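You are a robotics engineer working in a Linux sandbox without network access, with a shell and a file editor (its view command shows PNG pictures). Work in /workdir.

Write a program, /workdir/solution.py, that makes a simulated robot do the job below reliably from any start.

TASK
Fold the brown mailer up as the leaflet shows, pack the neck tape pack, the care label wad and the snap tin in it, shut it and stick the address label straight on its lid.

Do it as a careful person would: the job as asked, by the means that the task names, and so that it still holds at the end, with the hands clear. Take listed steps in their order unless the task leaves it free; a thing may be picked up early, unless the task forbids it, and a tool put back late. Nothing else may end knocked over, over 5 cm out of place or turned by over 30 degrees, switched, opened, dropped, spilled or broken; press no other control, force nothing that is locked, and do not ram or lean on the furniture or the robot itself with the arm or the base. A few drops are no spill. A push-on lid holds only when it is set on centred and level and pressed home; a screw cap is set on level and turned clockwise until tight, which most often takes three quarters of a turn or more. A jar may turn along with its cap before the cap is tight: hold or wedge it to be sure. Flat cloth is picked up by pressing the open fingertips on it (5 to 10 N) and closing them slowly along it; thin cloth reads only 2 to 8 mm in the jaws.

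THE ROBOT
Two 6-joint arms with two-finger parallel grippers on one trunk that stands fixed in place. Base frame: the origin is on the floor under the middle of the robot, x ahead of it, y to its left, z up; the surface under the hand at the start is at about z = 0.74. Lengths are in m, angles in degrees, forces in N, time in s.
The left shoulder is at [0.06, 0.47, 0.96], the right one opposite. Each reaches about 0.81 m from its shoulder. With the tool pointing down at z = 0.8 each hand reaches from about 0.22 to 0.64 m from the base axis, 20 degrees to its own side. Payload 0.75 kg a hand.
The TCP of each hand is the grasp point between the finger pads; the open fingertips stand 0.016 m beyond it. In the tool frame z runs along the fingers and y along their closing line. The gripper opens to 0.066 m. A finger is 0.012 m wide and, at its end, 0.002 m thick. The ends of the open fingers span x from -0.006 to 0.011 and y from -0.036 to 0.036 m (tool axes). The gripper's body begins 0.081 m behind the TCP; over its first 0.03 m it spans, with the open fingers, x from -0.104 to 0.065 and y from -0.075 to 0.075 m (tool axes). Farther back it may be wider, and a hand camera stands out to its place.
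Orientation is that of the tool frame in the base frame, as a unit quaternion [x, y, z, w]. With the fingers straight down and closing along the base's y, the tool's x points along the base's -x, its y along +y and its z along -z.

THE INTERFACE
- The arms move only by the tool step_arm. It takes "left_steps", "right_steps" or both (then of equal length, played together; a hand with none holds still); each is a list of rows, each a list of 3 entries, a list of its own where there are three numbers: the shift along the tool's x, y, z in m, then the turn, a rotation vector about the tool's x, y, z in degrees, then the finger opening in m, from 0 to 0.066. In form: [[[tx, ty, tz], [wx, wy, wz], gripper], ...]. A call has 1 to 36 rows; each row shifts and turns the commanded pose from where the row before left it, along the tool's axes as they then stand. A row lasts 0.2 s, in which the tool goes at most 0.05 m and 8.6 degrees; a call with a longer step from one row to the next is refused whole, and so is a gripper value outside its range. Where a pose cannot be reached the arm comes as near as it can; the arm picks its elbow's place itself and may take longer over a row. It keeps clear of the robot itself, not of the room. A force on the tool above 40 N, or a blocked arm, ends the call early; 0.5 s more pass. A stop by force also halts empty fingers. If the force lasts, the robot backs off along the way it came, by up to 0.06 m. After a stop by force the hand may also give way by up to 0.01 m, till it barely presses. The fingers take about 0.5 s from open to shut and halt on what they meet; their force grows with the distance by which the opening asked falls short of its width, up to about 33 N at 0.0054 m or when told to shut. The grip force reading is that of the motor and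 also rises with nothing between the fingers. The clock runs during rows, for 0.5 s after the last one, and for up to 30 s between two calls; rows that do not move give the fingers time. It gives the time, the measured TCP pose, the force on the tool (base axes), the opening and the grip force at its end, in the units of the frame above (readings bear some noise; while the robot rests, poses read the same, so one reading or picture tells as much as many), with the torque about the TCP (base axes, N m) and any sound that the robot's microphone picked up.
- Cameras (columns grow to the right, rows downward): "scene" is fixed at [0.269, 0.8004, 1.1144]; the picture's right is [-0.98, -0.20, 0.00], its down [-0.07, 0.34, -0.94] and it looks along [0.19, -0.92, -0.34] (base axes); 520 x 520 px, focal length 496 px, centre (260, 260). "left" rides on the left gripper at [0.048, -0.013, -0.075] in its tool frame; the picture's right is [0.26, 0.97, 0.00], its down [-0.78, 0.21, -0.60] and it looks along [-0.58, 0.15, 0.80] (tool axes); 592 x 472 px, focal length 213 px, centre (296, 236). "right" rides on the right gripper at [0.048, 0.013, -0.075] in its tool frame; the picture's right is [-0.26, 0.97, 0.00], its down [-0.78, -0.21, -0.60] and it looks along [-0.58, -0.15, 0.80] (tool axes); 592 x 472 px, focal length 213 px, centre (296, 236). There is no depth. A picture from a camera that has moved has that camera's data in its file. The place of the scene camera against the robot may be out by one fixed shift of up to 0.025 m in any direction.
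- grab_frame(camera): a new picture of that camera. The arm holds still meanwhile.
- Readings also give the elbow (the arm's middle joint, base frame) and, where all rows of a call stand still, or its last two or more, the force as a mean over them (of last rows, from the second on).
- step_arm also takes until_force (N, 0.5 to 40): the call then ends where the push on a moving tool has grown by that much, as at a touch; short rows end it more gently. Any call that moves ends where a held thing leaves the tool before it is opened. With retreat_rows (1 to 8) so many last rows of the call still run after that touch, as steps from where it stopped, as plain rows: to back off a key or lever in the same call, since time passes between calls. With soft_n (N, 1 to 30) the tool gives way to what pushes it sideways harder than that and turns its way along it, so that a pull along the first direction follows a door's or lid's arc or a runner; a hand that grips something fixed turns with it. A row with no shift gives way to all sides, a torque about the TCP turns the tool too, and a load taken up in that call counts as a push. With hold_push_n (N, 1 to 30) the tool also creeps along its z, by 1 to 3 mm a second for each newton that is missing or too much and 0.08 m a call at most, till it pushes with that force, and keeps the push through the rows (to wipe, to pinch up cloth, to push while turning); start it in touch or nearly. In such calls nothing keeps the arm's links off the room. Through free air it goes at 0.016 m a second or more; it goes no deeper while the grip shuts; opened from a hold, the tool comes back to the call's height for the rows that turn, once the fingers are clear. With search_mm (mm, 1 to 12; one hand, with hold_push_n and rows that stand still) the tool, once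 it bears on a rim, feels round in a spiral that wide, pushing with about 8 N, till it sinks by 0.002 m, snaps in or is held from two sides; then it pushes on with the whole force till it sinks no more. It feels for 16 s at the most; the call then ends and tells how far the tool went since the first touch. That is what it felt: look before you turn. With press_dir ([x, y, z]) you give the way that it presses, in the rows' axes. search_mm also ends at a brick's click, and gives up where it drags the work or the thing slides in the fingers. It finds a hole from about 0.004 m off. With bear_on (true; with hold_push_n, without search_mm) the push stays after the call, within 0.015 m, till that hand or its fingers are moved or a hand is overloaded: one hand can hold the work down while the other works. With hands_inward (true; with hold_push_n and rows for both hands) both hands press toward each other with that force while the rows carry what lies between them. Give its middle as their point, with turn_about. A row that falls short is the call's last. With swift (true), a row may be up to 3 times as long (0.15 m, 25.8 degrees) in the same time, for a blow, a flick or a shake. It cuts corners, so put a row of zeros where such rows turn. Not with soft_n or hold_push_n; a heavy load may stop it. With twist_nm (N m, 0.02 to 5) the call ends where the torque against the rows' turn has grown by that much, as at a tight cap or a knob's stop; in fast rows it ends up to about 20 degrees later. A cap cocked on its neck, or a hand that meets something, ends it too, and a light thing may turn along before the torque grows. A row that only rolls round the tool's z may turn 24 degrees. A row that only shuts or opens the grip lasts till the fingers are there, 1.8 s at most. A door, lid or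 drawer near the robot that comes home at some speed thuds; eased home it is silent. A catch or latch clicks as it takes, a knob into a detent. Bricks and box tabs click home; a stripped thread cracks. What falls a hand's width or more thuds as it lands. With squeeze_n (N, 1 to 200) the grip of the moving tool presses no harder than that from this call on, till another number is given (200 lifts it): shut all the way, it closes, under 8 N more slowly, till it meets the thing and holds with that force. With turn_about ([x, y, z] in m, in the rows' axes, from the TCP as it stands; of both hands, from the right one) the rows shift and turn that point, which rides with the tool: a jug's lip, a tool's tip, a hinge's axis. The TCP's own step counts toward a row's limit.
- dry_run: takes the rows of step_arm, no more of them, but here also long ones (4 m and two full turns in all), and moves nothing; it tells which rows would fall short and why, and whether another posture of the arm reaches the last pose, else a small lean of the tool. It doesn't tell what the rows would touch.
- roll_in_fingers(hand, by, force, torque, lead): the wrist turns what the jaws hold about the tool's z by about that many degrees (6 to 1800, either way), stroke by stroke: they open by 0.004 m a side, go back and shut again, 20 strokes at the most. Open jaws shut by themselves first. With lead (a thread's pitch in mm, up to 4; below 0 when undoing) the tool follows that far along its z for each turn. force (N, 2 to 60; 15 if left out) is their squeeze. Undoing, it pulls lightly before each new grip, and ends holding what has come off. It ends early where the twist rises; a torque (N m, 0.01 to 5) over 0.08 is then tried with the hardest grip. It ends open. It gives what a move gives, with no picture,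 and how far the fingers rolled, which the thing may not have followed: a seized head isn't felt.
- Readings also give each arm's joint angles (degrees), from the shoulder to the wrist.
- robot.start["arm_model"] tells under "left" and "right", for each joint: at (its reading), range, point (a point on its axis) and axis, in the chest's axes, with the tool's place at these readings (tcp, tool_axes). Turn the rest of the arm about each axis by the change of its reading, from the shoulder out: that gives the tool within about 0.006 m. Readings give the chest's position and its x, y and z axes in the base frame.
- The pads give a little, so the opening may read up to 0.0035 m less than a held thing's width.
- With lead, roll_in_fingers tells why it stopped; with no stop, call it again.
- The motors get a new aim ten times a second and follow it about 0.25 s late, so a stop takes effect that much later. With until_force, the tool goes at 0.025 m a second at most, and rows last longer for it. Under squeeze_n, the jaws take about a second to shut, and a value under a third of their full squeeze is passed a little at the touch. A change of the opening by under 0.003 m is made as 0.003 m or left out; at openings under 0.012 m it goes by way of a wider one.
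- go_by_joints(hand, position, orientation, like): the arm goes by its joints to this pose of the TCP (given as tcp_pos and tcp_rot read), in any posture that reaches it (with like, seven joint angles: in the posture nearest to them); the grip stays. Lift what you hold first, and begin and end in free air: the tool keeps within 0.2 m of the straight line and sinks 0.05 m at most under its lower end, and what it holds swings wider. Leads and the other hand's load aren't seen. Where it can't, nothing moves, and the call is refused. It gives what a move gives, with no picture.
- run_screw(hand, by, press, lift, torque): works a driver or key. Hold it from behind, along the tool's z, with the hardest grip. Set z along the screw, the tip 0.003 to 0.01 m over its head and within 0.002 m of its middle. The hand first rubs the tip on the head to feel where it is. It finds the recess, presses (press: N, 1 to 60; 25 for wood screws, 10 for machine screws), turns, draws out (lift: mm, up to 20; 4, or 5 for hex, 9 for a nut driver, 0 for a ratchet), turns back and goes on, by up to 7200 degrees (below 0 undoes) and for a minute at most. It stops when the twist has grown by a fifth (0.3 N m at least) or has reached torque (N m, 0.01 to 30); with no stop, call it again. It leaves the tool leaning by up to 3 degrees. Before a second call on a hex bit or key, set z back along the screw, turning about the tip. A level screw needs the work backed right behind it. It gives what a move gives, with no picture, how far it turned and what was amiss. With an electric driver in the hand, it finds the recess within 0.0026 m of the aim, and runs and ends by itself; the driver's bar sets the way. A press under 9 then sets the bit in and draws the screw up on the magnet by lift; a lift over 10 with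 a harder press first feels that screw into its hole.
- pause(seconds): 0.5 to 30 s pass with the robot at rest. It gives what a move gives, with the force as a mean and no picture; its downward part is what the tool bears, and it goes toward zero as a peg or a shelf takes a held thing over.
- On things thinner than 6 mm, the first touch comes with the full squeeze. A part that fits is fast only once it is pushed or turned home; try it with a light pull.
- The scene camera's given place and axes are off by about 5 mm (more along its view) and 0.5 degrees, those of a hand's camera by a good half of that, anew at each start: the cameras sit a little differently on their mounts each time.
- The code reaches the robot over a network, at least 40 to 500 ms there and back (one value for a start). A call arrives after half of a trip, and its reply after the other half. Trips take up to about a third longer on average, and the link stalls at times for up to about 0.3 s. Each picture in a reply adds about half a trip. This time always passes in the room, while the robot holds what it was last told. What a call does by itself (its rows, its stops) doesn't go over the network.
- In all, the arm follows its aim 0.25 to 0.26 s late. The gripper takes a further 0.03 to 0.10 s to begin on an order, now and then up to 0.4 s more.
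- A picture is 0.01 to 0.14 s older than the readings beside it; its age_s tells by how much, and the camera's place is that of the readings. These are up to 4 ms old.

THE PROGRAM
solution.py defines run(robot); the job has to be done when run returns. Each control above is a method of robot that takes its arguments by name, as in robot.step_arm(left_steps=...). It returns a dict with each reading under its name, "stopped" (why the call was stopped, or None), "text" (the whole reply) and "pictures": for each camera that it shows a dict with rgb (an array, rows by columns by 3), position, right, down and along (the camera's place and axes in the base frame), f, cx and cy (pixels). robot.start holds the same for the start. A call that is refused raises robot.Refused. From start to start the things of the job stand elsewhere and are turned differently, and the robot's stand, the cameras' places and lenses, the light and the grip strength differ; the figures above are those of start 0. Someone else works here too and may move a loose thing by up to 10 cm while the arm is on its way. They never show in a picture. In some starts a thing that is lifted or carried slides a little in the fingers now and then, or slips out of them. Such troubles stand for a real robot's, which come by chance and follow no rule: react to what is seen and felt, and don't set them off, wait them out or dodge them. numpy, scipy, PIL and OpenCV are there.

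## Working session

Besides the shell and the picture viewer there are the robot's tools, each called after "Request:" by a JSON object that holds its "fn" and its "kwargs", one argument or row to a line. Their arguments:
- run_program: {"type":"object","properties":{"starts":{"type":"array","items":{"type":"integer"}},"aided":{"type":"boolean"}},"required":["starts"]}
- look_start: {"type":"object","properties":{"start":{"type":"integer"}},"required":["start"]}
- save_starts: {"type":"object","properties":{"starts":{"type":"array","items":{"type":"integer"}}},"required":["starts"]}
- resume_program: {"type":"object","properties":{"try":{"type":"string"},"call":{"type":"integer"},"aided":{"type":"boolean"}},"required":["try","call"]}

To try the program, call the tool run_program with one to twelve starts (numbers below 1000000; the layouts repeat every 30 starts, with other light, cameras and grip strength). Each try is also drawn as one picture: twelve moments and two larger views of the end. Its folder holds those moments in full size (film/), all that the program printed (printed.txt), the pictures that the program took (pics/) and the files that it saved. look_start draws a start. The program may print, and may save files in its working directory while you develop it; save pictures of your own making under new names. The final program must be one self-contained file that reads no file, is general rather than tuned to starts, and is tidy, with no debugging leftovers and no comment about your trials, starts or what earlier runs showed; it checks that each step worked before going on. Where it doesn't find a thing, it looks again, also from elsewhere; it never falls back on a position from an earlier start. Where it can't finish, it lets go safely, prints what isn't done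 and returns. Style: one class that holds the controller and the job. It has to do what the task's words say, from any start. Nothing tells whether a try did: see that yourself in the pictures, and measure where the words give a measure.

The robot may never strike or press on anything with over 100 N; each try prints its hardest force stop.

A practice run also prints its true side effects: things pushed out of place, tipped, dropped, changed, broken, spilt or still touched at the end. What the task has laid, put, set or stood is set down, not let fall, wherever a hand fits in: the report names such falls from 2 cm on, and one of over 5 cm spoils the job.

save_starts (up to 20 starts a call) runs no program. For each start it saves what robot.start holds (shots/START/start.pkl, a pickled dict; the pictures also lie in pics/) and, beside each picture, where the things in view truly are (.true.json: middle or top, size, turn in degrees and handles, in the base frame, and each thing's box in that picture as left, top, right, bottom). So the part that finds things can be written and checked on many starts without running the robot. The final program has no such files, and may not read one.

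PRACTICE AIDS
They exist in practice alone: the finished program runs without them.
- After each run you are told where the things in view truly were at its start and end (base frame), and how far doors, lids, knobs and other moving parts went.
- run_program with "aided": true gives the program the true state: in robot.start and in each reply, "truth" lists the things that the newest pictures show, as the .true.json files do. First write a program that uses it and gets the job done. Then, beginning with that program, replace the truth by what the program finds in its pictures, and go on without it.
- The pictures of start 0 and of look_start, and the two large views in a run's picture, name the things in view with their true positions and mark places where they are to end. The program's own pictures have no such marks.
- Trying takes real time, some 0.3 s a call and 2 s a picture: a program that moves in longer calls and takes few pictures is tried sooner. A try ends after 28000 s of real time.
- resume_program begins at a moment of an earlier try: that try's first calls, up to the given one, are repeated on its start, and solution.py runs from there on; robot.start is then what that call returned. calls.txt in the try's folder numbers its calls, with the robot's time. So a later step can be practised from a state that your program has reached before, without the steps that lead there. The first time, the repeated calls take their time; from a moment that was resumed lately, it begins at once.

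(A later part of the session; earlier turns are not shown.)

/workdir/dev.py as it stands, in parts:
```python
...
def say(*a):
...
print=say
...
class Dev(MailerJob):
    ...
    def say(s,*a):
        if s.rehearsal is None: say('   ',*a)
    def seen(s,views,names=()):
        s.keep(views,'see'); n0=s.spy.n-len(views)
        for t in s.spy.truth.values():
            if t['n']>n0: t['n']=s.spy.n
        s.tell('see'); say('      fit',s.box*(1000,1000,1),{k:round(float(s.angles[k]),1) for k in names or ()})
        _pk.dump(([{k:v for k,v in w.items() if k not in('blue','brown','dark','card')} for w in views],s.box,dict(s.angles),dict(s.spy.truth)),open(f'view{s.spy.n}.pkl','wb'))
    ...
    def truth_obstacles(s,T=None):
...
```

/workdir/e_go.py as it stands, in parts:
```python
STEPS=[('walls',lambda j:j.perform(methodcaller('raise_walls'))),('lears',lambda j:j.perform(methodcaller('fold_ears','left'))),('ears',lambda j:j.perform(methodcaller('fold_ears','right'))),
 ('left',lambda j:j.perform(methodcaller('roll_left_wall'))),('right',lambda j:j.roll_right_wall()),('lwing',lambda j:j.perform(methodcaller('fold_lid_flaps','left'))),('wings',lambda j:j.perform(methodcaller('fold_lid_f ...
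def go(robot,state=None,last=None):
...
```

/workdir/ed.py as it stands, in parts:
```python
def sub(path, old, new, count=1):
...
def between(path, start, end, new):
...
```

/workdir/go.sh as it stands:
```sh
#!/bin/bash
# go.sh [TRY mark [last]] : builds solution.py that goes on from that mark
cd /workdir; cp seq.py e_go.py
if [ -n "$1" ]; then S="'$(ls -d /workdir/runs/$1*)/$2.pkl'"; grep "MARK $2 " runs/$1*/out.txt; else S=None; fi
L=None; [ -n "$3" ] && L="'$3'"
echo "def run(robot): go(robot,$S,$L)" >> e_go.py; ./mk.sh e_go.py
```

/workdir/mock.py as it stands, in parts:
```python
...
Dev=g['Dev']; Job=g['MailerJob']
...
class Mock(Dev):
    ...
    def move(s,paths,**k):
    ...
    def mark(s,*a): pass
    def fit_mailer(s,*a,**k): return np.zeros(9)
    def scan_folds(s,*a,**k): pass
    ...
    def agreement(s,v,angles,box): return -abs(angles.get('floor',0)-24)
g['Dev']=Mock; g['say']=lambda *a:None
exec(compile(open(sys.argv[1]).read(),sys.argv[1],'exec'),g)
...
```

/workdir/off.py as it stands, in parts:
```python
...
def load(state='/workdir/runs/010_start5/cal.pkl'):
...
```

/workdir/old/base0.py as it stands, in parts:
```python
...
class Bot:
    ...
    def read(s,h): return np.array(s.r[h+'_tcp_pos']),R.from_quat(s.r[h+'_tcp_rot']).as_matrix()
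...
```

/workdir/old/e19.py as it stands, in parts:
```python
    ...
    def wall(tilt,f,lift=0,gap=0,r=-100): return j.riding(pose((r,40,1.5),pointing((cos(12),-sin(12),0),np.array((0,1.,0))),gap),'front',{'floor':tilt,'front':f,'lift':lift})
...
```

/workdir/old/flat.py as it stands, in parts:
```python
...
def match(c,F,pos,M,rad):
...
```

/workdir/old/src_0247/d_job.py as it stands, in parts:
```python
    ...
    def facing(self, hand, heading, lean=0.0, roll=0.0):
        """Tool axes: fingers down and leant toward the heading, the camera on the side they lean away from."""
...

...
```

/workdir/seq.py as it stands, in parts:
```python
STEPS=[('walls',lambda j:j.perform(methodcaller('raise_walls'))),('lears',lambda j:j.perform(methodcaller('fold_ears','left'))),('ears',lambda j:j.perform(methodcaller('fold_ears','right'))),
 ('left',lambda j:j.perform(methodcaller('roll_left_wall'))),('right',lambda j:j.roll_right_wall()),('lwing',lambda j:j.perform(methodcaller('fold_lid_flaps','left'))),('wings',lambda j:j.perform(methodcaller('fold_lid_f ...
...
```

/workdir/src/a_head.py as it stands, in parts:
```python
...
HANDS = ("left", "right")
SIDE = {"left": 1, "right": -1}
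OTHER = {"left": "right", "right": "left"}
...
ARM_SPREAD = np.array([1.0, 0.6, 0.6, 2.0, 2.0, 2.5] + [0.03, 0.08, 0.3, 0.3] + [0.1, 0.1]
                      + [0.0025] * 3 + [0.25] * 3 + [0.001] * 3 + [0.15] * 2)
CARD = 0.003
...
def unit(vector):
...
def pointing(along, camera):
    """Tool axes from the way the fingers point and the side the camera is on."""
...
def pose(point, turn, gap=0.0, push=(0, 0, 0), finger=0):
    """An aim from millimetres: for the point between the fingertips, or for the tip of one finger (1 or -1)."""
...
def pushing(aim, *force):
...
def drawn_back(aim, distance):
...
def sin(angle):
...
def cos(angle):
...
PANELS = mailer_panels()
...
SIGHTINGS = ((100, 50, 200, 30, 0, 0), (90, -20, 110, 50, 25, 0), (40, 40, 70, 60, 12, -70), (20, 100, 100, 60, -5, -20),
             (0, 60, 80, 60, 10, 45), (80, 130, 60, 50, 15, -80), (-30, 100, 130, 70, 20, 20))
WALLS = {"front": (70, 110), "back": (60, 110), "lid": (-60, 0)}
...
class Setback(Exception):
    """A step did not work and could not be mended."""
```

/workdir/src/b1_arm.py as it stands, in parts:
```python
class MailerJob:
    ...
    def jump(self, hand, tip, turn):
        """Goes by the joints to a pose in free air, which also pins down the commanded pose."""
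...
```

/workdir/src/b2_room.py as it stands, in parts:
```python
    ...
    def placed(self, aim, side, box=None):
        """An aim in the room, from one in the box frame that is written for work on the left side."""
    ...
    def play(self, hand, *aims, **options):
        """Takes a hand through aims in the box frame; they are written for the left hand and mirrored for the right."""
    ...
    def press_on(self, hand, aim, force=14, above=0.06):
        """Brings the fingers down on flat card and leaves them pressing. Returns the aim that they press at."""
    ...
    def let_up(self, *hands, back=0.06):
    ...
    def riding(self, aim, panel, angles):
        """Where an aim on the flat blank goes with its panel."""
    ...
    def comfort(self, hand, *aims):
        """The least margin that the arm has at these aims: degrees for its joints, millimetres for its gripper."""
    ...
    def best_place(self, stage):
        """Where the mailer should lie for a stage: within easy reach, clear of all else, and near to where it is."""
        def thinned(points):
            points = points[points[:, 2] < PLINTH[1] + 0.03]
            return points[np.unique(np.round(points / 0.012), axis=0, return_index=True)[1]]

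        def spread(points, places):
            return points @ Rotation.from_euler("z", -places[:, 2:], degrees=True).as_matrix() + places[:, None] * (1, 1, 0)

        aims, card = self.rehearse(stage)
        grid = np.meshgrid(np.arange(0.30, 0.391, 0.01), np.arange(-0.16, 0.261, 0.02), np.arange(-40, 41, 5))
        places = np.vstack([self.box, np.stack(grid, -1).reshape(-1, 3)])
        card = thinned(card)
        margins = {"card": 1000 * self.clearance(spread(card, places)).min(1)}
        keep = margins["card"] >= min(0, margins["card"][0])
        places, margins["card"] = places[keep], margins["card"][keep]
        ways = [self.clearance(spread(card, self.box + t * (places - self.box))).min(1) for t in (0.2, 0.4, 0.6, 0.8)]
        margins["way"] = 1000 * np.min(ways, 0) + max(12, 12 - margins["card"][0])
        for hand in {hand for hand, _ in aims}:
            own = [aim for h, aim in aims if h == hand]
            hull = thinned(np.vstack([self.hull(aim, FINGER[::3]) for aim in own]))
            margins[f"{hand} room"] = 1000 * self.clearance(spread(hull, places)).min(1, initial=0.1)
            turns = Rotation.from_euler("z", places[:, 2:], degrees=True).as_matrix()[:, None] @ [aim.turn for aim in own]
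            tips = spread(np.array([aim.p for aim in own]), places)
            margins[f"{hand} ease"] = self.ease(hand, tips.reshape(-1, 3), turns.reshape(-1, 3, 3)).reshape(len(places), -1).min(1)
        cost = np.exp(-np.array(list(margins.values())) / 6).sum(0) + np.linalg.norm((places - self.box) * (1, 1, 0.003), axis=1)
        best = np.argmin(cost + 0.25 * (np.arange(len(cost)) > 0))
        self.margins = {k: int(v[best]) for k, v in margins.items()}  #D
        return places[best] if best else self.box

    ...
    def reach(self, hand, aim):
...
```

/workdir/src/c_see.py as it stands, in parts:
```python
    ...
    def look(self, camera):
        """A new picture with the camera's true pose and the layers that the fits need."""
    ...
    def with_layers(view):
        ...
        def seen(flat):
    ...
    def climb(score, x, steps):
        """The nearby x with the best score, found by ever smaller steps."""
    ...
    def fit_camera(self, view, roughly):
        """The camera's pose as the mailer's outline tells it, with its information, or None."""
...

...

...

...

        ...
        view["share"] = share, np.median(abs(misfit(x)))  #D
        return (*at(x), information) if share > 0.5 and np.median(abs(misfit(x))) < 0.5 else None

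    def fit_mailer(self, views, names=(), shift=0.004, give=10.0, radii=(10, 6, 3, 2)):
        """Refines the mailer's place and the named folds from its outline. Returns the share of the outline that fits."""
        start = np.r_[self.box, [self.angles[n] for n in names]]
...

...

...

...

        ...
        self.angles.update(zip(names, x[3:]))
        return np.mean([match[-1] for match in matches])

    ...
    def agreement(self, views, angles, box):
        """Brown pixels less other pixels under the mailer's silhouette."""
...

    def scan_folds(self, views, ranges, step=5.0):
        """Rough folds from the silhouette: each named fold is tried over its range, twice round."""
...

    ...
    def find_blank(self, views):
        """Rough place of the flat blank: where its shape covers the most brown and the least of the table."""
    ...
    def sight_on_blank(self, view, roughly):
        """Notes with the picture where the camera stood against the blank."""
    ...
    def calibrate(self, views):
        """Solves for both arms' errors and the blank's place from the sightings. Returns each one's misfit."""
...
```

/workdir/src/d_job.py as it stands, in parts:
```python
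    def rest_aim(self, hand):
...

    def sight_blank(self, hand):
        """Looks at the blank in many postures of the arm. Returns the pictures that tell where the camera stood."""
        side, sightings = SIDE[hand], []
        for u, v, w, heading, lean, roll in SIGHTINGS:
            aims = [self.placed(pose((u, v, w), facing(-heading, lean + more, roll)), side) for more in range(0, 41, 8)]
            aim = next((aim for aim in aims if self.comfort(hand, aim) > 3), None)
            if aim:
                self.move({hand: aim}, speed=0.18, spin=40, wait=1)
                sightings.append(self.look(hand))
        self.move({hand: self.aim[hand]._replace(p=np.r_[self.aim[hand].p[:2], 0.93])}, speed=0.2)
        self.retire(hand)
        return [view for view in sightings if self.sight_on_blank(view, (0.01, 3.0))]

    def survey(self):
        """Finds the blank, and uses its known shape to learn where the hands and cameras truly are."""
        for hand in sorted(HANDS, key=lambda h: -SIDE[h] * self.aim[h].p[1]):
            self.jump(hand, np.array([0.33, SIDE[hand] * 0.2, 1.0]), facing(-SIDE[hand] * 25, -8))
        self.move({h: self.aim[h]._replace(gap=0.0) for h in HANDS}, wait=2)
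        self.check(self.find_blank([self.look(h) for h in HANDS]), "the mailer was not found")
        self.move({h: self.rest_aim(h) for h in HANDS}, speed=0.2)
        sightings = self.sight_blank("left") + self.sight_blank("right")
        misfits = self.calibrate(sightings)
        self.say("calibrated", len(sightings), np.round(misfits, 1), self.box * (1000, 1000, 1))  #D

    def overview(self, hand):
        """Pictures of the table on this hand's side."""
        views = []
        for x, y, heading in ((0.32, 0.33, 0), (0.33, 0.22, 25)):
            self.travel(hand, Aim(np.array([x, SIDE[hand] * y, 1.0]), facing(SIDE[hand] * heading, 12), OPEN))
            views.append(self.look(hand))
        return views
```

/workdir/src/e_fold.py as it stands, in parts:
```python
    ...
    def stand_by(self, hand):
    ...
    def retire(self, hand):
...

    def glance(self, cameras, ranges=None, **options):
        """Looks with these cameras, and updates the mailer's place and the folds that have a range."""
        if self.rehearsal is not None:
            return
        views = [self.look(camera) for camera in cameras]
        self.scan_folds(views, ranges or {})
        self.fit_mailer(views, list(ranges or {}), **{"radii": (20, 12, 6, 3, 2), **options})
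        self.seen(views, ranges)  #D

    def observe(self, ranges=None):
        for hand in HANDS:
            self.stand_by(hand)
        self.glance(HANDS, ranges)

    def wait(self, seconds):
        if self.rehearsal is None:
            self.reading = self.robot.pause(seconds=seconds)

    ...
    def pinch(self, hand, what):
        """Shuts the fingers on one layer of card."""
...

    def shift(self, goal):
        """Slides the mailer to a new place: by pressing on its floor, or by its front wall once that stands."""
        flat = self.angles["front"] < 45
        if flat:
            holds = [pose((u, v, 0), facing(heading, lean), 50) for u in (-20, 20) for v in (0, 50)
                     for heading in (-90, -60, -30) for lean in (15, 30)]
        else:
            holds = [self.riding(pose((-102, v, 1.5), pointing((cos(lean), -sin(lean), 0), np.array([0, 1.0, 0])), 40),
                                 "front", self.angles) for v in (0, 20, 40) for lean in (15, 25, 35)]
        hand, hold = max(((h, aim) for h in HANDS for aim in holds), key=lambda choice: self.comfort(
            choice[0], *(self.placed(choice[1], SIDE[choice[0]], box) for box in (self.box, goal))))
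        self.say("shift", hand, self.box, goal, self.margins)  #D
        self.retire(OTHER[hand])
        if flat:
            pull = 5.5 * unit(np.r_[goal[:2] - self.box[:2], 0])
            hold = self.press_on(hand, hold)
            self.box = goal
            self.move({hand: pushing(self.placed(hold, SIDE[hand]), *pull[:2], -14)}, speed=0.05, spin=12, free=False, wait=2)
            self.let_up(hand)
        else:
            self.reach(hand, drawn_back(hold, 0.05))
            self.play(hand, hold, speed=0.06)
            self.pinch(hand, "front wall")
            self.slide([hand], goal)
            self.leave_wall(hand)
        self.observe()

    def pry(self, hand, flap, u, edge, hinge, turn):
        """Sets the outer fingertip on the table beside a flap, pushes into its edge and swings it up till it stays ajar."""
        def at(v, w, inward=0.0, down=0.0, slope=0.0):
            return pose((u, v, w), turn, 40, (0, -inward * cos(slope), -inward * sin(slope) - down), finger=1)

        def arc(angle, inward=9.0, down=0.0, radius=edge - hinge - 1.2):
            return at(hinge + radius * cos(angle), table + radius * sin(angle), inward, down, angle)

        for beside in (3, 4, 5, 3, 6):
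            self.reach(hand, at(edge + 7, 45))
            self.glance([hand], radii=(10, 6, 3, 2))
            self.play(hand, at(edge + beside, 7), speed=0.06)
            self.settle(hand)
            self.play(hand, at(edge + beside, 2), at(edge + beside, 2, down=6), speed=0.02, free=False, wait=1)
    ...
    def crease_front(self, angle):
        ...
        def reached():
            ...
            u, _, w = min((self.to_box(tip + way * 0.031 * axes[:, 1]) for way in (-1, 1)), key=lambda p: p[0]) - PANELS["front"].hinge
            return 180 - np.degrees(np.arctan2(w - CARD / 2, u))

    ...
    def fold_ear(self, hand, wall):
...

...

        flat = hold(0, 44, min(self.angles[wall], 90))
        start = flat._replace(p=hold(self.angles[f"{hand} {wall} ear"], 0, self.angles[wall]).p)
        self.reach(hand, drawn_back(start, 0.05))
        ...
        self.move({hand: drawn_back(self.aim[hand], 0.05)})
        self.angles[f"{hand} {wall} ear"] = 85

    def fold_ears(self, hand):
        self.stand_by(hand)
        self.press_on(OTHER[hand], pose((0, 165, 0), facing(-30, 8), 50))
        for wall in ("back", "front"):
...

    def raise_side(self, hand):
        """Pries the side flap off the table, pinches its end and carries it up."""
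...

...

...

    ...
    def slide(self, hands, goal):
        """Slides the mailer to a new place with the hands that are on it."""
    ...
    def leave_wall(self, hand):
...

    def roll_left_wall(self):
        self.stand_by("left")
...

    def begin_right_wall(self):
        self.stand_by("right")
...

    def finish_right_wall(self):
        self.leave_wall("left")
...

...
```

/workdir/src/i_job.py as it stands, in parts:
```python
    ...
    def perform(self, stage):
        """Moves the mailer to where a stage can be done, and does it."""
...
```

```bash
cd /workdir && cat > p1.py <<'E'
from ed import *
between('d_job.py','    def sight_blank','    def overview','''    def sight_blank(self, hand):
        """Pictures of the blank in many postures of the arm."""
        side, views = SIDE[hand], []
        for u, v, w, heading, lean, roll in SIGHTINGS:
            aims = [self.placed(pose((u, v, w), facing(-heading, lean + more, roll)), side) for more in range(0, 41, 8)]
            aim = next((aim for aim in aims if self.comfort(hand, aim) > 3), None)
            if aim:
                self.move({hand: aim}, speed=0.18, spin=40, wait=1)
                views.append(self.look(hand))
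        self.move({hand: self.aim[hand]._replace(p=np.r_[self.aim[hand].p[:2], 0.93])}, speed=0.2)
        self.retire(hand)
        return views

    def survey(self):
        """Finds the blank, and uses its known shape to learn where the hands and cameras truly are."""
        for x, lean in ((0.33, -8), (0.35, 0), (0.31, -12)):
            self.errors = {h: np.zeros(len(ARM_SPREAD)) for h in HANDS}
            for hand in sorted(HANDS, key=lambda h: -SIDE[h] * self.aim[h].p[1]):
                self.jump(hand, np.array([x, SIDE[hand] * 0.2, 1.0]), facing(-SIDE[hand] * 25, lean))
            self.move({h: self.aim[h]._replace(gap=0.0) for h in HANDS}, wait=2)
            if not self.find_blank([self.look(h) for h in HANDS]):
                continue
            self.move({h: self.rest_aim(h) for h in HANDS}, speed=0.2)
            views = self.sight_blank("left") + self.sight_blank("right")
            for roughly in (True, False):
                sightings = [view for view in views if self.sight_on_blank(view, roughly)]
                misfits = self.calibrate(sightings) if sightings else None
            self.say("calibrated", len(sightings), np.round(misfits, 1), self.box * (1000, 1000, 1))  #D
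            if min(sum(view["camera"] == h for view in sightings) for h in HANDS) >= 5 and misfits.max() < 5:
                return
        raise Setback("the flat mailer was not found")

''')
sub('c_see.py','if share > 0.5 and','if share > 0.65 and')
sub('c_see.py','return np.mean([match[-1] for match in matches])','return max(match[-1] for match in matches)')
sub('c_see.py','Returns the share of the outline that fits."""','Returns how much of the outline fits."""')
sub('c_see.py','    def scan_folds(','''    def seek_mailer(self, views):
        """Rough place of the mailer from its silhouette, when it is not where it was."""
        def score(box):
            return self.agreement(views, self.angles, box)

        grid = np.stack(np.meshgrid(*[np.arange(-2, 3)] * 3), -1).reshape(-1, 3) * (0.045, 0.045, 15)
        best = sorted(self.box + grid, key=score)[-4:]
        self.box = max((self.climb(score, box, (0.02, 0.02, 7)) for box in best), key=score)

    def scan_folds(''')
between('e_fold.py','    def glance','    def observe','''    def glance(self, cameras, ranges=None, **options):
        """Looks with these cameras, and updates the mailer's place and the folds that have a range."""
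        if self.rehearsal is not None:
            return
        views, box, angles = [self.look(camera) for camera in cameras], self.box, dict(self.angles)
        for seek in (False, True)[:len(cameras)]:
            if seek:
                self.seek_mailer(views)
            self.scan_folds(views, ranges or {})
            share = self.fit_mailer(views, list(ranges or {}), **{"radii": (20, 12, 6, 3, 2), **options})
            self.seen(views, ranges, share)  #D
            if share > 0.45:
                return
            self.box, self.angles = box, dict(angles)
        raise Setback("the mailer is not as it should be")

''')
between('e_fold.py','    def shift','    def pry','''    def shift(self, goal):
        """Slides the mailer to a new place, and looks where it has got to."""
        self.say("shift", self.box, goal, self.margins)  #D
        if self.angles["front"] < 45:
            self.drag_blank(goal)
        else:
            self.draw_by_wall(goal)
        self.observe()

    def easiest(self, hand, aims, goal):
        """The aim in the box frame that suits the hand best, both here and with the mailer at the goal."""
        scores = [self.comfort(hand, *(self.placed(aim, SIDE[hand], box) for box in (self.box, goal))) for aim in aims]
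        best = int(np.argmax(np.minimum(scores, 18)))
        return scores[best], hand, aims[best]

    def drag_blank(self, goal):
        """Slides the flat blank under the fingertips of both hands."""
        aims = [pose((u, v, CARD * 1000), facing(heading, lean)) for v in (130, 78) for u in (0, 35, -35)
                for heading in (-50, -70, -30) for lean in (20, 30)]
        paths = {}
        for hand in HANDS:
            hold = self.press_on(hand, self.easiest(hand, aims, goal)[2], 11)
            path = [self.placed(hold, SIDE[hand], box) for box in np.linspace(self.box, goal, 5)]
            paths[hand] = [pushing(aim, *3.5 * unit(path[-1].p - path[0].p)[:2], -11) for aim in path[1:]]
        self.move(paths, speed=0.05, spin=12, free=False, wait=2)
        self.box = goal
        self.let_up(*HANDS)

    def draw_by_wall(self, goal):
        """Slides the mailer by its standing front wall."""
        aims = [self.riding(pose((-102, v, 1.5), pointing((cos(lean), -sin(lean), 0), np.array([0, 1.0, 0])), 40),
                            "front", self.angles) for v in (0, 20, 40) for lean in (15, 25, 35)]
        _, hand, hold = max((self.easiest(hand, aims, goal) for hand in HANDS), key=lambda choice: choice[0])
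        self.retire(OTHER[hand])
        self.reach(hand, drawn_back(hold, 0.05))
        self.play(hand, hold, speed=0.06)
        self.pinch(hand, "front wall")
        self.slide([hand], goal)
        self.leave_wall(hand)

''')
sub('dev.py',"def seen(s,views,names=()):","def seen(s,views,names=(),share=0):")
sub('dev.py',"say('      fit',s.box*(1000,1000,1),","say('      fit',round(share,2),s.box*(1000,1000,1),")
sub('mock.py',"return np.zeros(9)","return 1")
E
python3 p1.py && cat > sk.py <<'E'
from off import load
import numpy as np,glob,pickle,sys,re,time
g,j=load()
for run,ns in (('087_start12',(62,74,86)),('087_start8',(154,220,309,383))):
    d=pickle.load(open(f'runs/{run}/cal.pkl','rb'))['d']; j.errors=d['errors']; j.mount=d['mount']
    for n in ns:
        V,box,ang,T=pickle.load(open(f'runs/{run}/view{n}.pkl','rb')); V=[j.with_layers(v) for v in V]; j.angles=ang
        for off in ((0,0,0),(0.07,-0.07,20),(-0.02,0.1,-25)) if '8' in run[4:] else ((0,0,0),):
            j.box=box+off; t=time.time(); j.seek_mailer(V); b=j.box*(1000,1000,1); s=j.fit_mailer(V,radii=(20,12,6,3,2)); m=T['brown mailer']
            print(n,b,j.box*(1000,1000,1),round(s,2),m['centre'],m['yaw']+90,round(time.time()-t,1))
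E
python3 sk.py
```

```text
62 [309.7 126.8 -35. ] [311.6 126.5 -35.5] 1.13 [0.313, 0.122, 0.742] -36.0 0.6
74 [318.9 143.3 -35.5] [319.4 141.3 -35.5] 1.07 [0.321, 0.136, 0.742] -36.0 0.7
86 [327.1 158.3 -35.5] [324.8 155.3 -35.2] 1.05 [0.326, 0.15, 0.741] -36.0 0.7
154 [321.2  25.7   2.2] [321.2  25.6   2.2] 0.9 [0.323, 0.03, 0.741] 2.0 0.6
154 [321.2  25.7   2. ] [321.2  25.6   2.2] 0.9 [0.323, 0.03, 0.741] 2.0 0.7
154 [321.2  25.7   2. ] [321.2  25.6   2.2] 0.9 [0.323, 0.03, 0.741] 2.0 0.7
220 [321.9  25.7   1.1] [321.9  25.7   1.2] 1.09 [0.324, 0.028, 0.741] 1.0 0.5
220 [321.9  25.7   0.9] [321.9  25.7   1.2] 1.09 [0.324, 0.028, 0.741] 1.0 0.7
220 [321.9  25.7   0.9] [321.9  25.7   1.2] 1.09 [0.324, 0.028, 0.741] 1.0 0.7
309 [325.7  19.2   1.3] [325.6  19.2   1.5] 1.09 [0.33, 0.024, 0.741] 1.0 0.6
309 [325.7  19.2   1.3] [325.6  19.2   1.5] 1.09 [0.33, 0.024, 0.741] 1.0 0.7
309 [325.7  19.2   1.3] [325.6  19.2   1.5] 1.09 [0.33, 0.024, 0.741] 1.0 0.7
383 [326.8  15.1   0.9] [326.8  15.1   1.1] 1.31 [0.33, 0.019, 0.741] 1.0 0.6
383 [326.8  15.1   0.9] [326.8  15.1   1.1] 1.31 [0.33, 0.019, 0.741] 1.0 0.7
383 [326.8  15.1   0.9] [326.8  15.1   1.1] 1.31 [0.33, 0.019, 0.741] 1.0 0.8
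```

```bash
cd /workdir && cat > e46.py <<'E'
def run(robot):
    j=Dev(robot,'/workdir/runs/087_start12/cal.pkl')
    for n,f in STEPS: f(j)
E
cat seq.py e46.py > e47.py; python3 mock.py e47.py | cut -c1-200 | head -50; nproc; ./go.sh
```

```text
  line 14>1>perform>shift>drag_blank>press_on `self.reach(hand, drawn_back(aim, above))` right obst=13
  line 14>1>perform>shift>drag_blank>press_on `self.play(hand, shifted(aim, UP * 0.004), speed=0.08)` right plinth=7 obst=13
  line 14>1>perform>raise_walls>lift_wing>press_on `self.play(hand, shifted(aim, UP * 0.004), speed=0.08)` right ease(j1)=8
  line 14>1>perform>raise_walls>lift_wing>press_on `self.play(hand, pushing(aim, 0, 0, -force), speed=0.02, free` right ease(j1)=7
  line 14>1>perform>raise_walls>lift_wing>let_up `self.move({h: pushing(shifted(self.aim[h], UP * 0.006), 0, 0` right ease(j1)=8
  line 14>1>perform>raise_walls>raise_front `self.play_both([self.on_lid(back, floor=t, lift=lift) for _,` left left wing=2
  line 14>1>perform>raise_walls>raise_front `self.play_both([self.on_lid(back, floor=t, lift=lift) for _,` right obst=10 floor=1
  line 14>1>perform>shift>draw_by_wall `self.play(hand, hold, speed=0.06)` left obst=13
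  line 14>1>perform>shift>draw_by_wall>slide `self.move({hand: self.placed(hold, SIDE[hand]) for hand, hol` left obst=15
  line 14>1>perform>fold_ears>press_on `self.play(hand, shifted(aim, UP * 0.004), speed=0.08)` right right wing=7
  line 14>1>perform>fold_ears>press_on `self.play(hand, pushing(aim, 0, 0, -force), speed=0.02, free` right right wing=5
  line 14>1>perform>fold_ears>fold_ear `self.play(hand, start, flat, speed=0.08)` left left wing=11
  line 14>1>perform>fold_ears>fold_ear `self.play(hand, *map(hold, (0, 20, 40, 60, 80, 100, 120, 135` left lid=5
  line 14>1>perform>fold_ears>fold_ear `self.play(hand, *map(hold, (130, 110, 90)), pushing(hold(88,` left lid=4
  line 14>1>perform>fold_ears>fold_ear `self.play(hand, *map(hold, (130, 110, 90)), pushing(hold(88,` left left wing=13
  line 14>1>perform>fold_ears>fold_ear `self.play(hand, hold(88, stand=92), free=False)` left left wing=13
  line 14>1>perform>fold_ears>let_up `self.move({h: pushing(shifted(self.aim[h], UP * 0.006), 0, 0` right right wing=6
  line 14>1>perform>fold_ears>press_on `self.play(hand, shifted(aim, UP * 0.004), speed=0.08)` left left wing=5
  line 14>1>perform>fold_ears>press_on `self.play(hand, pushing(aim, 0, 0, -force), speed=0.02, free` left left wing=4
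  line 14>1>perform>fold_ears>fold_ear `self.reach(hand, drawn_back(start, 0.05))` right ease(j7)=4
  line 14>1>perform>fold_ears>fold_ear `self.play(hand, start, flat, speed=0.08)` right ease(j7)=-0 obst=8 right wing=12
  UNREACHABLE right [ 39.4 -63.5  40.2] [ 61.   69.4  24.3  -6.7  98.  146.6]
FAILED line 14>1>perform>fold_ears>fold_ear `self.play(hand, *map(hold, (0, 20, 40, 60, 80, 100, 120, 135` the right hand cannot reach [ 0.3 -0.1  0.8]
2
```

```bash
cd /workdir && sed -i "s/g\['Dev'\]=Mock; g\['say'\]=lambda \*a:None/g['Dev']=Mock; g['say']=lambda *a:print(*a) if len(a)>1 and a[1] in('STAGE','shift') else None/" mock.py && python3 mock.py e47.py | grep -v '^  line' | cut -c1-260; cat plan.py; python3 - <<'E'
import pickle
T=pickle.load(open('/workdir/runs/087_start12/cal.pkl','rb'))['truth']
for k in ('address label','snap tin'): print(T[k])
E
```

```text
    shift [  0.3   0.1 -36.9] [0.3 0.1 0. ] {'card': 15, 'way': 22, 'left room': 15, 'left ease': 18, 'right room': 9, 'right ease': 7}
    STAGE operator.methodcaller('raise_walls') [0.3 0.1 0. ] {'card': 15, 'way': 27, 'left room': 15, 'left ease': 18, 'right room': 9, 'right ease': 7}
    shift [0.3 0.1 0. ] [  0.4   0.  -30. ] {'card': 19, 'way': 22, 'left room': 24, 'left ease': 10, 'right room': 15, 'right ease': 12}
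    STAGE operator.methodcaller('fold_ears', 'left') [  0.4   0.  -30. ] {'card': 19, 'way': 31, 'left room': 24, 'left ease': 10, 'right room': 15, 'right ease': 12}
    shift [  0.4   0.  -30. ] [  0.4   0.1 -30. ] {'card': 18, 'way': 32, 'left room': 77, 'left ease': 28, 'right room': 8, 'right ease': -3}
    STAGE operator.methodcaller('fold_ears', 'right') [  0.4   0.1 -30. ] {'card': 18, 'way': 30, 'left room': 77, 'left ease': 28, 'right room': 8, 'right ease': -3}
  UNREACHABLE right [ 39.4 -63.5  40.2] [ 61.   69.4  24.3  -6.7  98.  146.6]
FAILED line 14>1>perform>fold_ears>fold_ear `self.play(hand, *map(hold, (0, 20, 40, 60, 80, 100, 120, 135` the right hand cannot reach [ 0.3 -0.1  0.8]
from off import load
import numpy as np,sys,time,truth
g,j=load('/workdir/runs/010_start5/cal.pkl'); globals().update({k:v for k,v in g.items() if not k.startswith('_') and k not in('print','say')})
L,R=HANDS
def walls(j): j.lift_wing(); j.angles['left wing']=22; j.take_lid(); j.take_front(); j.raise_front(); j.crease_back()
def c1(j): j.press_on(R,pose((5,35,0),facing(-30,15,-90),0)); j.raise_side(L); j.start_roll(L)
def c2(j): j.reach(L,j.rolling(120,25)); j.lock_side(L)
def d1(j): j.hold_wall(L); j.raise_side(R); j.start_roll(R)
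def d2(j): j.reach(R,j.rolling(120,25)); j.hold_wall(L); j.lock_side(R)
def eL(j): j.hold_wall(R); j.bend_flap(L,'tuck',(271,58),(25,20),-1,115); j.bend_flap(L,'wing',(186,122),(55,25),1,105); j.crimp_wing(L,160)
def eR(j): j.hold_wall(L); j.bend_flap(R,'wing',(186,122),(55,25),1,105); j.crimp_wing(R,160)
def pk(j):
    for n in ITEMS: j.reach(L,pose((-20,150,100),facing(-10,20))); j.stow(n)
def sh(j): j.pin_wall(R); j.shut_lid(L); j.angles.update(lid=90,tuck=90)
def lb(j): j.travel(R,j.placed(j.label_grip(-17,135),1)); j.lay_label(); j.press_label()
ST=dict(walls=walls,earL=lambda j:j.fold_ears(L),earR=lambda j:j.fold_ears(R),c=lambda j:(c1(j),c2(j)),d1=d1,d2=d2,eL=eL,eR=eR,pk=pk,sh=sh,lb=lb)
for s in map(int,sys.argv[1:]):
    T=truth.load(s); j.truth_obstacles(T); m=T['brown mailer']; j.box=np.array([*m['centre'][:2],m['yaw']+90]); j.angles=dict.fromkeys(PANELS,0.0); o=f'{s:2d} '
    for n,st in ST.items():
        t=time.time(); b=j.best_place(st); mv=b is not j.box and np.any(b!=j.box); j.box=b; k=min(j.margins,key=j.margins.get)
        o+=f"{n}"+(f"({b[0]*100:.0f},{b[1]*100:.0f},{b[2]:.0f})" if mv else '')+(f"[{k.replace("left ","L").replace("right ","R")}{j.margins[k]}]" if j.margins[k]<8 else '')+' '
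        j.rehearsal=[]; st(j); j.rehearsal=None
    print(o,flush=True)
{'name': 'address label', 'centre': [0.374, -0.208, 0.816], 'size': [0.089, 0.044, 0.0], 'yaw': -57.0, 'tilt': 0, 'foot_top_z': [0.815, 0.816], 'n': 50}
{'name': 'snap tin', 'centre': [0.495, 0.445, 0.757], 'size': [0.043, 0.043, 0.018], 'yaw': -162.0, 'tilt': 0, 'foot_top_z': [0.748, 0.766], 'n': 50}
```

```bash
cd /workdir && cat > plan.py <<'E'
from off import load
import numpy as np,sys,time,truth
g,j=load('/workdir/runs/010_start5/cal.pkl'); globals().update({k:v for k,v in g.items() if not k.startswith('_') and k not in('print','say')})
L,R=HANDS; mc=methodcaller
ST=dict(walls=mc('raise_walls'),earL=mc('fold_ears',L),earR=mc('fold_ears',R),c=mc('roll_left_wall'),d1=mc('begin_right_wall'),d2=mc('finish_right_wall'),eL=mc('fold_lid_flaps',L),eR=mc('fold_lid_flaps',R))
exec(open('plan_extra.py').read())
for s in map(int,sys.argv[1:]):
    T=truth.load(s); j.truth_obstacles(T); m=T['brown mailer']; j.box=np.array([*m['centre'][:2],m['yaw']+90]); j.angles=dict.fromkeys(PANELS,0.0); o=f'{s:2d} '
    for n,st in ST.items():
        t=time.time(); b=j.best_place(st); mv=b is not j.box and np.any(b!=j.box); j.box=b; k=min(j.margins,key=j.margins.get)
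        o+=f"{n}"+(f"({b[0]*100:.0f},{b[1]*100:.0f},{b[2]:.0f})" if mv else '')+(f"[{k.replace('left ','L').replace('right ','R')}{j.margins[k]}]" if j.margins[k]<8 else '')+' '
        j.rehearsal=[]; st(j); j.rehearsal=None
    print(o,flush=True)
E
echo > plan_extra.py; time python3 plan.py 9 11 12 17; sed -i 's/np.arange(0.30, 0.391, 0.01), np.arange(-0.16, 0.261, 0.02), np.arange(-40, 41, 5)/np.arange(0.26, 0.401, 0.01), np.arange(-0.16, 0.261, 0.02), np.arange(-60, 61, 5)/' src/b2_room.py; time python3 plan.py 9 11 12 17
```

```text
 9 walls(30,8,0)[way-1] earL(33,2,-5) earR(30,6,0) c[Lease6] d1 d2 eL eR 
11 walls(31,12,0)[Rease2] earL(39,10,0) earR(30,8,0)[Rease5] c(34,8,-25) d1(36,14,-15)[Rease3] d2(36,2,-5) eL eR 
12 walls(31,10,0)[Rease7] earL(36,4,-30) earR(35,8,-30)[Rease-3] c d1(36,14,-15)[Rease3] d2(35,4,-5) eL eR[Rroom7] 
17 walls(31,8,0)[card5] earL(36,8,-30)[Lease6] earR(30,8,-5)[Rroom0] c(37,6,-30) d1(36,14,-15)[Rease3] d2(35,4,-5) eL eR 
 9 walls(30,8,0)[way-1] earL(33,2,-5) earR(30,6,0) c[Lease6] d1 d2 eL eR 
11 walls(31,12,0)[Rease2] earL(40,10,0) earR(29,8,0)[Rroom6] c(34,8,-25) d1(28,10,0) d2(36,2,-5) eL eR 
12 walls(31,10,0)[Rease7] earL(36,4,-30) earR(38,6,-45)[Rease0] c(37,6,-30) d1(27,8,5) d2(35,4,-5) eL eR[Rroom7] 
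17 walls(31,8,0)[card5] earL(36,8,-30)[Lease6] earR(38,6,-45)[Rease0] c(37,6,-30) d1(28,8,0) d2(35,4,-5) eL eR 
real	0m26.711s
user	0m24.658s
sys	0m1.722s

real	0m48.701s
user	0m42.715s
sys	0m5.193s
```

```bash
cd /workdir && cat > p2.py <<'E'
from ed import *
sub('e_fold.py','''        flat = hold(0, 44, min(self.angles[wall], 90))
''','''        self.stand_by(hand)
        self.press_on(OTHER[hand], pose((0, 165, 0), facing(-30, 8), 50))
        flat = hold(0, 44, min(self.angles[wall], 90))
''')
between('e_fold.py','''        self.angles[f"{hand} {wall} ear"] = 85
''','    def raise_side','''        self.angles[f"{hand} {wall} ear"] = 85
        self.let_up(OTHER[hand], back=0.09)
        self.observe({**WALLS, f"{hand} {wall} ear": (40, 110)})

''')
sub('./plan.py',"earL=mc('fold_ears',L),earR=mc('fold_ears',R)","lb=mc('fold_ear',L,'back'),lf=mc('fold_ear',L,'front'),rb=mc('fold_ear',R,'back'),rf=mc('fold_ear',R,'front')")
sub('./seq.py',"lambda j:j.perform(methodcaller('fold_ears','left'))","lambda j:[j.perform(methodcaller('fold_ear','left',w)) for w in ('back','front')]")
sub('./seq.py',"lambda j:j.perform(methodcaller('fold_ears','right'))","lambda j:[j.perform(methodcaller('fold_ear','right',w)) for w in ('back','front')]")
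sub('b2_room.py','np.arange(-60, 61, 5)','np.arange(-45, 46, 5)')
E
python3 p2.py; time python3 plan.py $(seq 0 19)
```

```text
 0 walls(32,-2,0)[Lease6] lb lf rb rf c d1(36,12,0) d2(36,2,-5) eL eR 
 1 walls(32,8,0) lb[Lease4] lf rb(29,6,0) rf(30,2,0) c d1 d2 eL eR 
 2 walls(32,-2,5)[Lease7] lb lf rb rf c d1(37,10,5) d2(36,2,-5) eL eR 
 3 walls(31,8,0) lb(38,12,0)[Lease6] lf rb(29,8,0)[Rroom7] rf(32,10,5) c[Lease4] d1(28,8,0) d2(36,2,-5) eL eR[Rroom7] 
 4 walls(32,6,0) lb[Lease6] lf rb rf c d1(27,6,5) d2(36,2,-5) eL eR 
 5 walls(32,4,0) lb lf rb rf c d1(31,12,30) d2(36,2,0) eL eR 
 6 walls(32,4,5) lb[Lease5] lf rb rf c d1(35,4,-5) d2 eL eR 
 7 walls(32,-4,5)[Lease4] lb lf(31,-0,0) rb rf c d1 d2 eL eR 
 8 walls(32,4,0) lb lf rb rf c d1 d2 eL eR 
 9 walls(30,8,0)[way-1] lb(33,2,-5) lf rb(29,6,0) rf(31,2,0) c d1 d2 eL eR 
10 walls(32,6,0) lb[Lease6] lf rb rf c d1(30,6,0) d2 eL eR 
11 walls(31,12,0)[Rease2] lb(40,10,0) lf rb(29,8,0)[Rease7] rf(33,10,5) c[Lease5] d1(28,10,0) d2(36,2,-5) eL eR 
12 walls(31,10,0)[Rease7] lb(36,4,-30) lf rb(32,8,-20)[Rease3] rf(33,12,0) c[Rease7] d1(27,8,5) d2(35,4,-5) eL eR[Rroom7] 
13 walls(32,-0,0) lb lf rb rf c d1(37,10,5) d2(36,2,-5) eL eR 
14 walls(32,6,0) lb[Lease6] lf rb(29,6,0) rf(31,4,0) c d1 d2 eL eR 
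15 walls(31,8,0) lb(40,10,0) lf rb(29,8,0)[Rease7] rf(33,8,5) c[Lease6] d1(27,6,0) d2(36,2,-5) eL eR 
16 walls(32,-2,5)[Lease7] lb lf rb rf c(31,-6,0) d1 d2(40,-2,0) eL eR 
17 walls(31,8,0)[card5] lb(36,8,-30)[Lease6] lf rb(32,8,-20)[Rease3] rf(31,10,10) c(37,6,-30) d1(28,8,0) d2(35,4,-5) eL eR 
18 walls(32,6,0) lb[Lease6] lf rb rf c d1(29,14,5) d2(36,2,-5) eL eR 
19 walls(32,6,0) lb[Lease6] lf rb rf c(37,6,-30) d1(31,14,30) d2(36,2,0) eL eR 
real	3m48.248s
user	3m24.954s
sys	0m18.705s
```

```bash
cd /workdir && python3 mock.py e47.py | grep -v '^  line' | cut -c1-200 | tail -4; ./go.sh
```

```text
    shift [  0.3   0.1 -36.9] [0.3 0.1 0. ] {'card': 15, 'way': 22, 'left room': 15, 'left ease': 18, 'right room': 9, 'right ease': 7}
    STAGE operator.methodcaller('raise_walls') [0.3 0.1 0. ] {'card': 15, 'way': 27, 'left room': 15, 'left ease': 18, 'right room': 9, 'right ease': 7}
Traceback (most recent call last):
  File "/workdir/mock.py", line 54, in <module>
    try: g['run'](None); print('mock ok')
         ~~~~~~~~^^^^^^
  File "e47.py", line 14, in run
    for n,f in STEPS: f(j)
                      ~^^^
  File "e47.py", line 1, in <lambda>
    STEPS=[('walls',lambda j:j.perform(methodcaller('raise_walls'))),('lears',lambda j:j.perform(methodcaller('fold_ears','left'))),('ears',lambda j:j.perform(methodcaller('fold_ears','right'))),
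                                                                                       ~~~~~~~~~^^^^^^^^^^^^^^^^^^^^^^^^^^^^^^^^^^
  File "sol", line 1527, in perform
  File "sol", line 526, in best_place
  File "sol", line 514, in rehearse
AttributeError: 'Mock' object has no attribute 'fold_ears'. Did you mean: 'fold_ear'?
```

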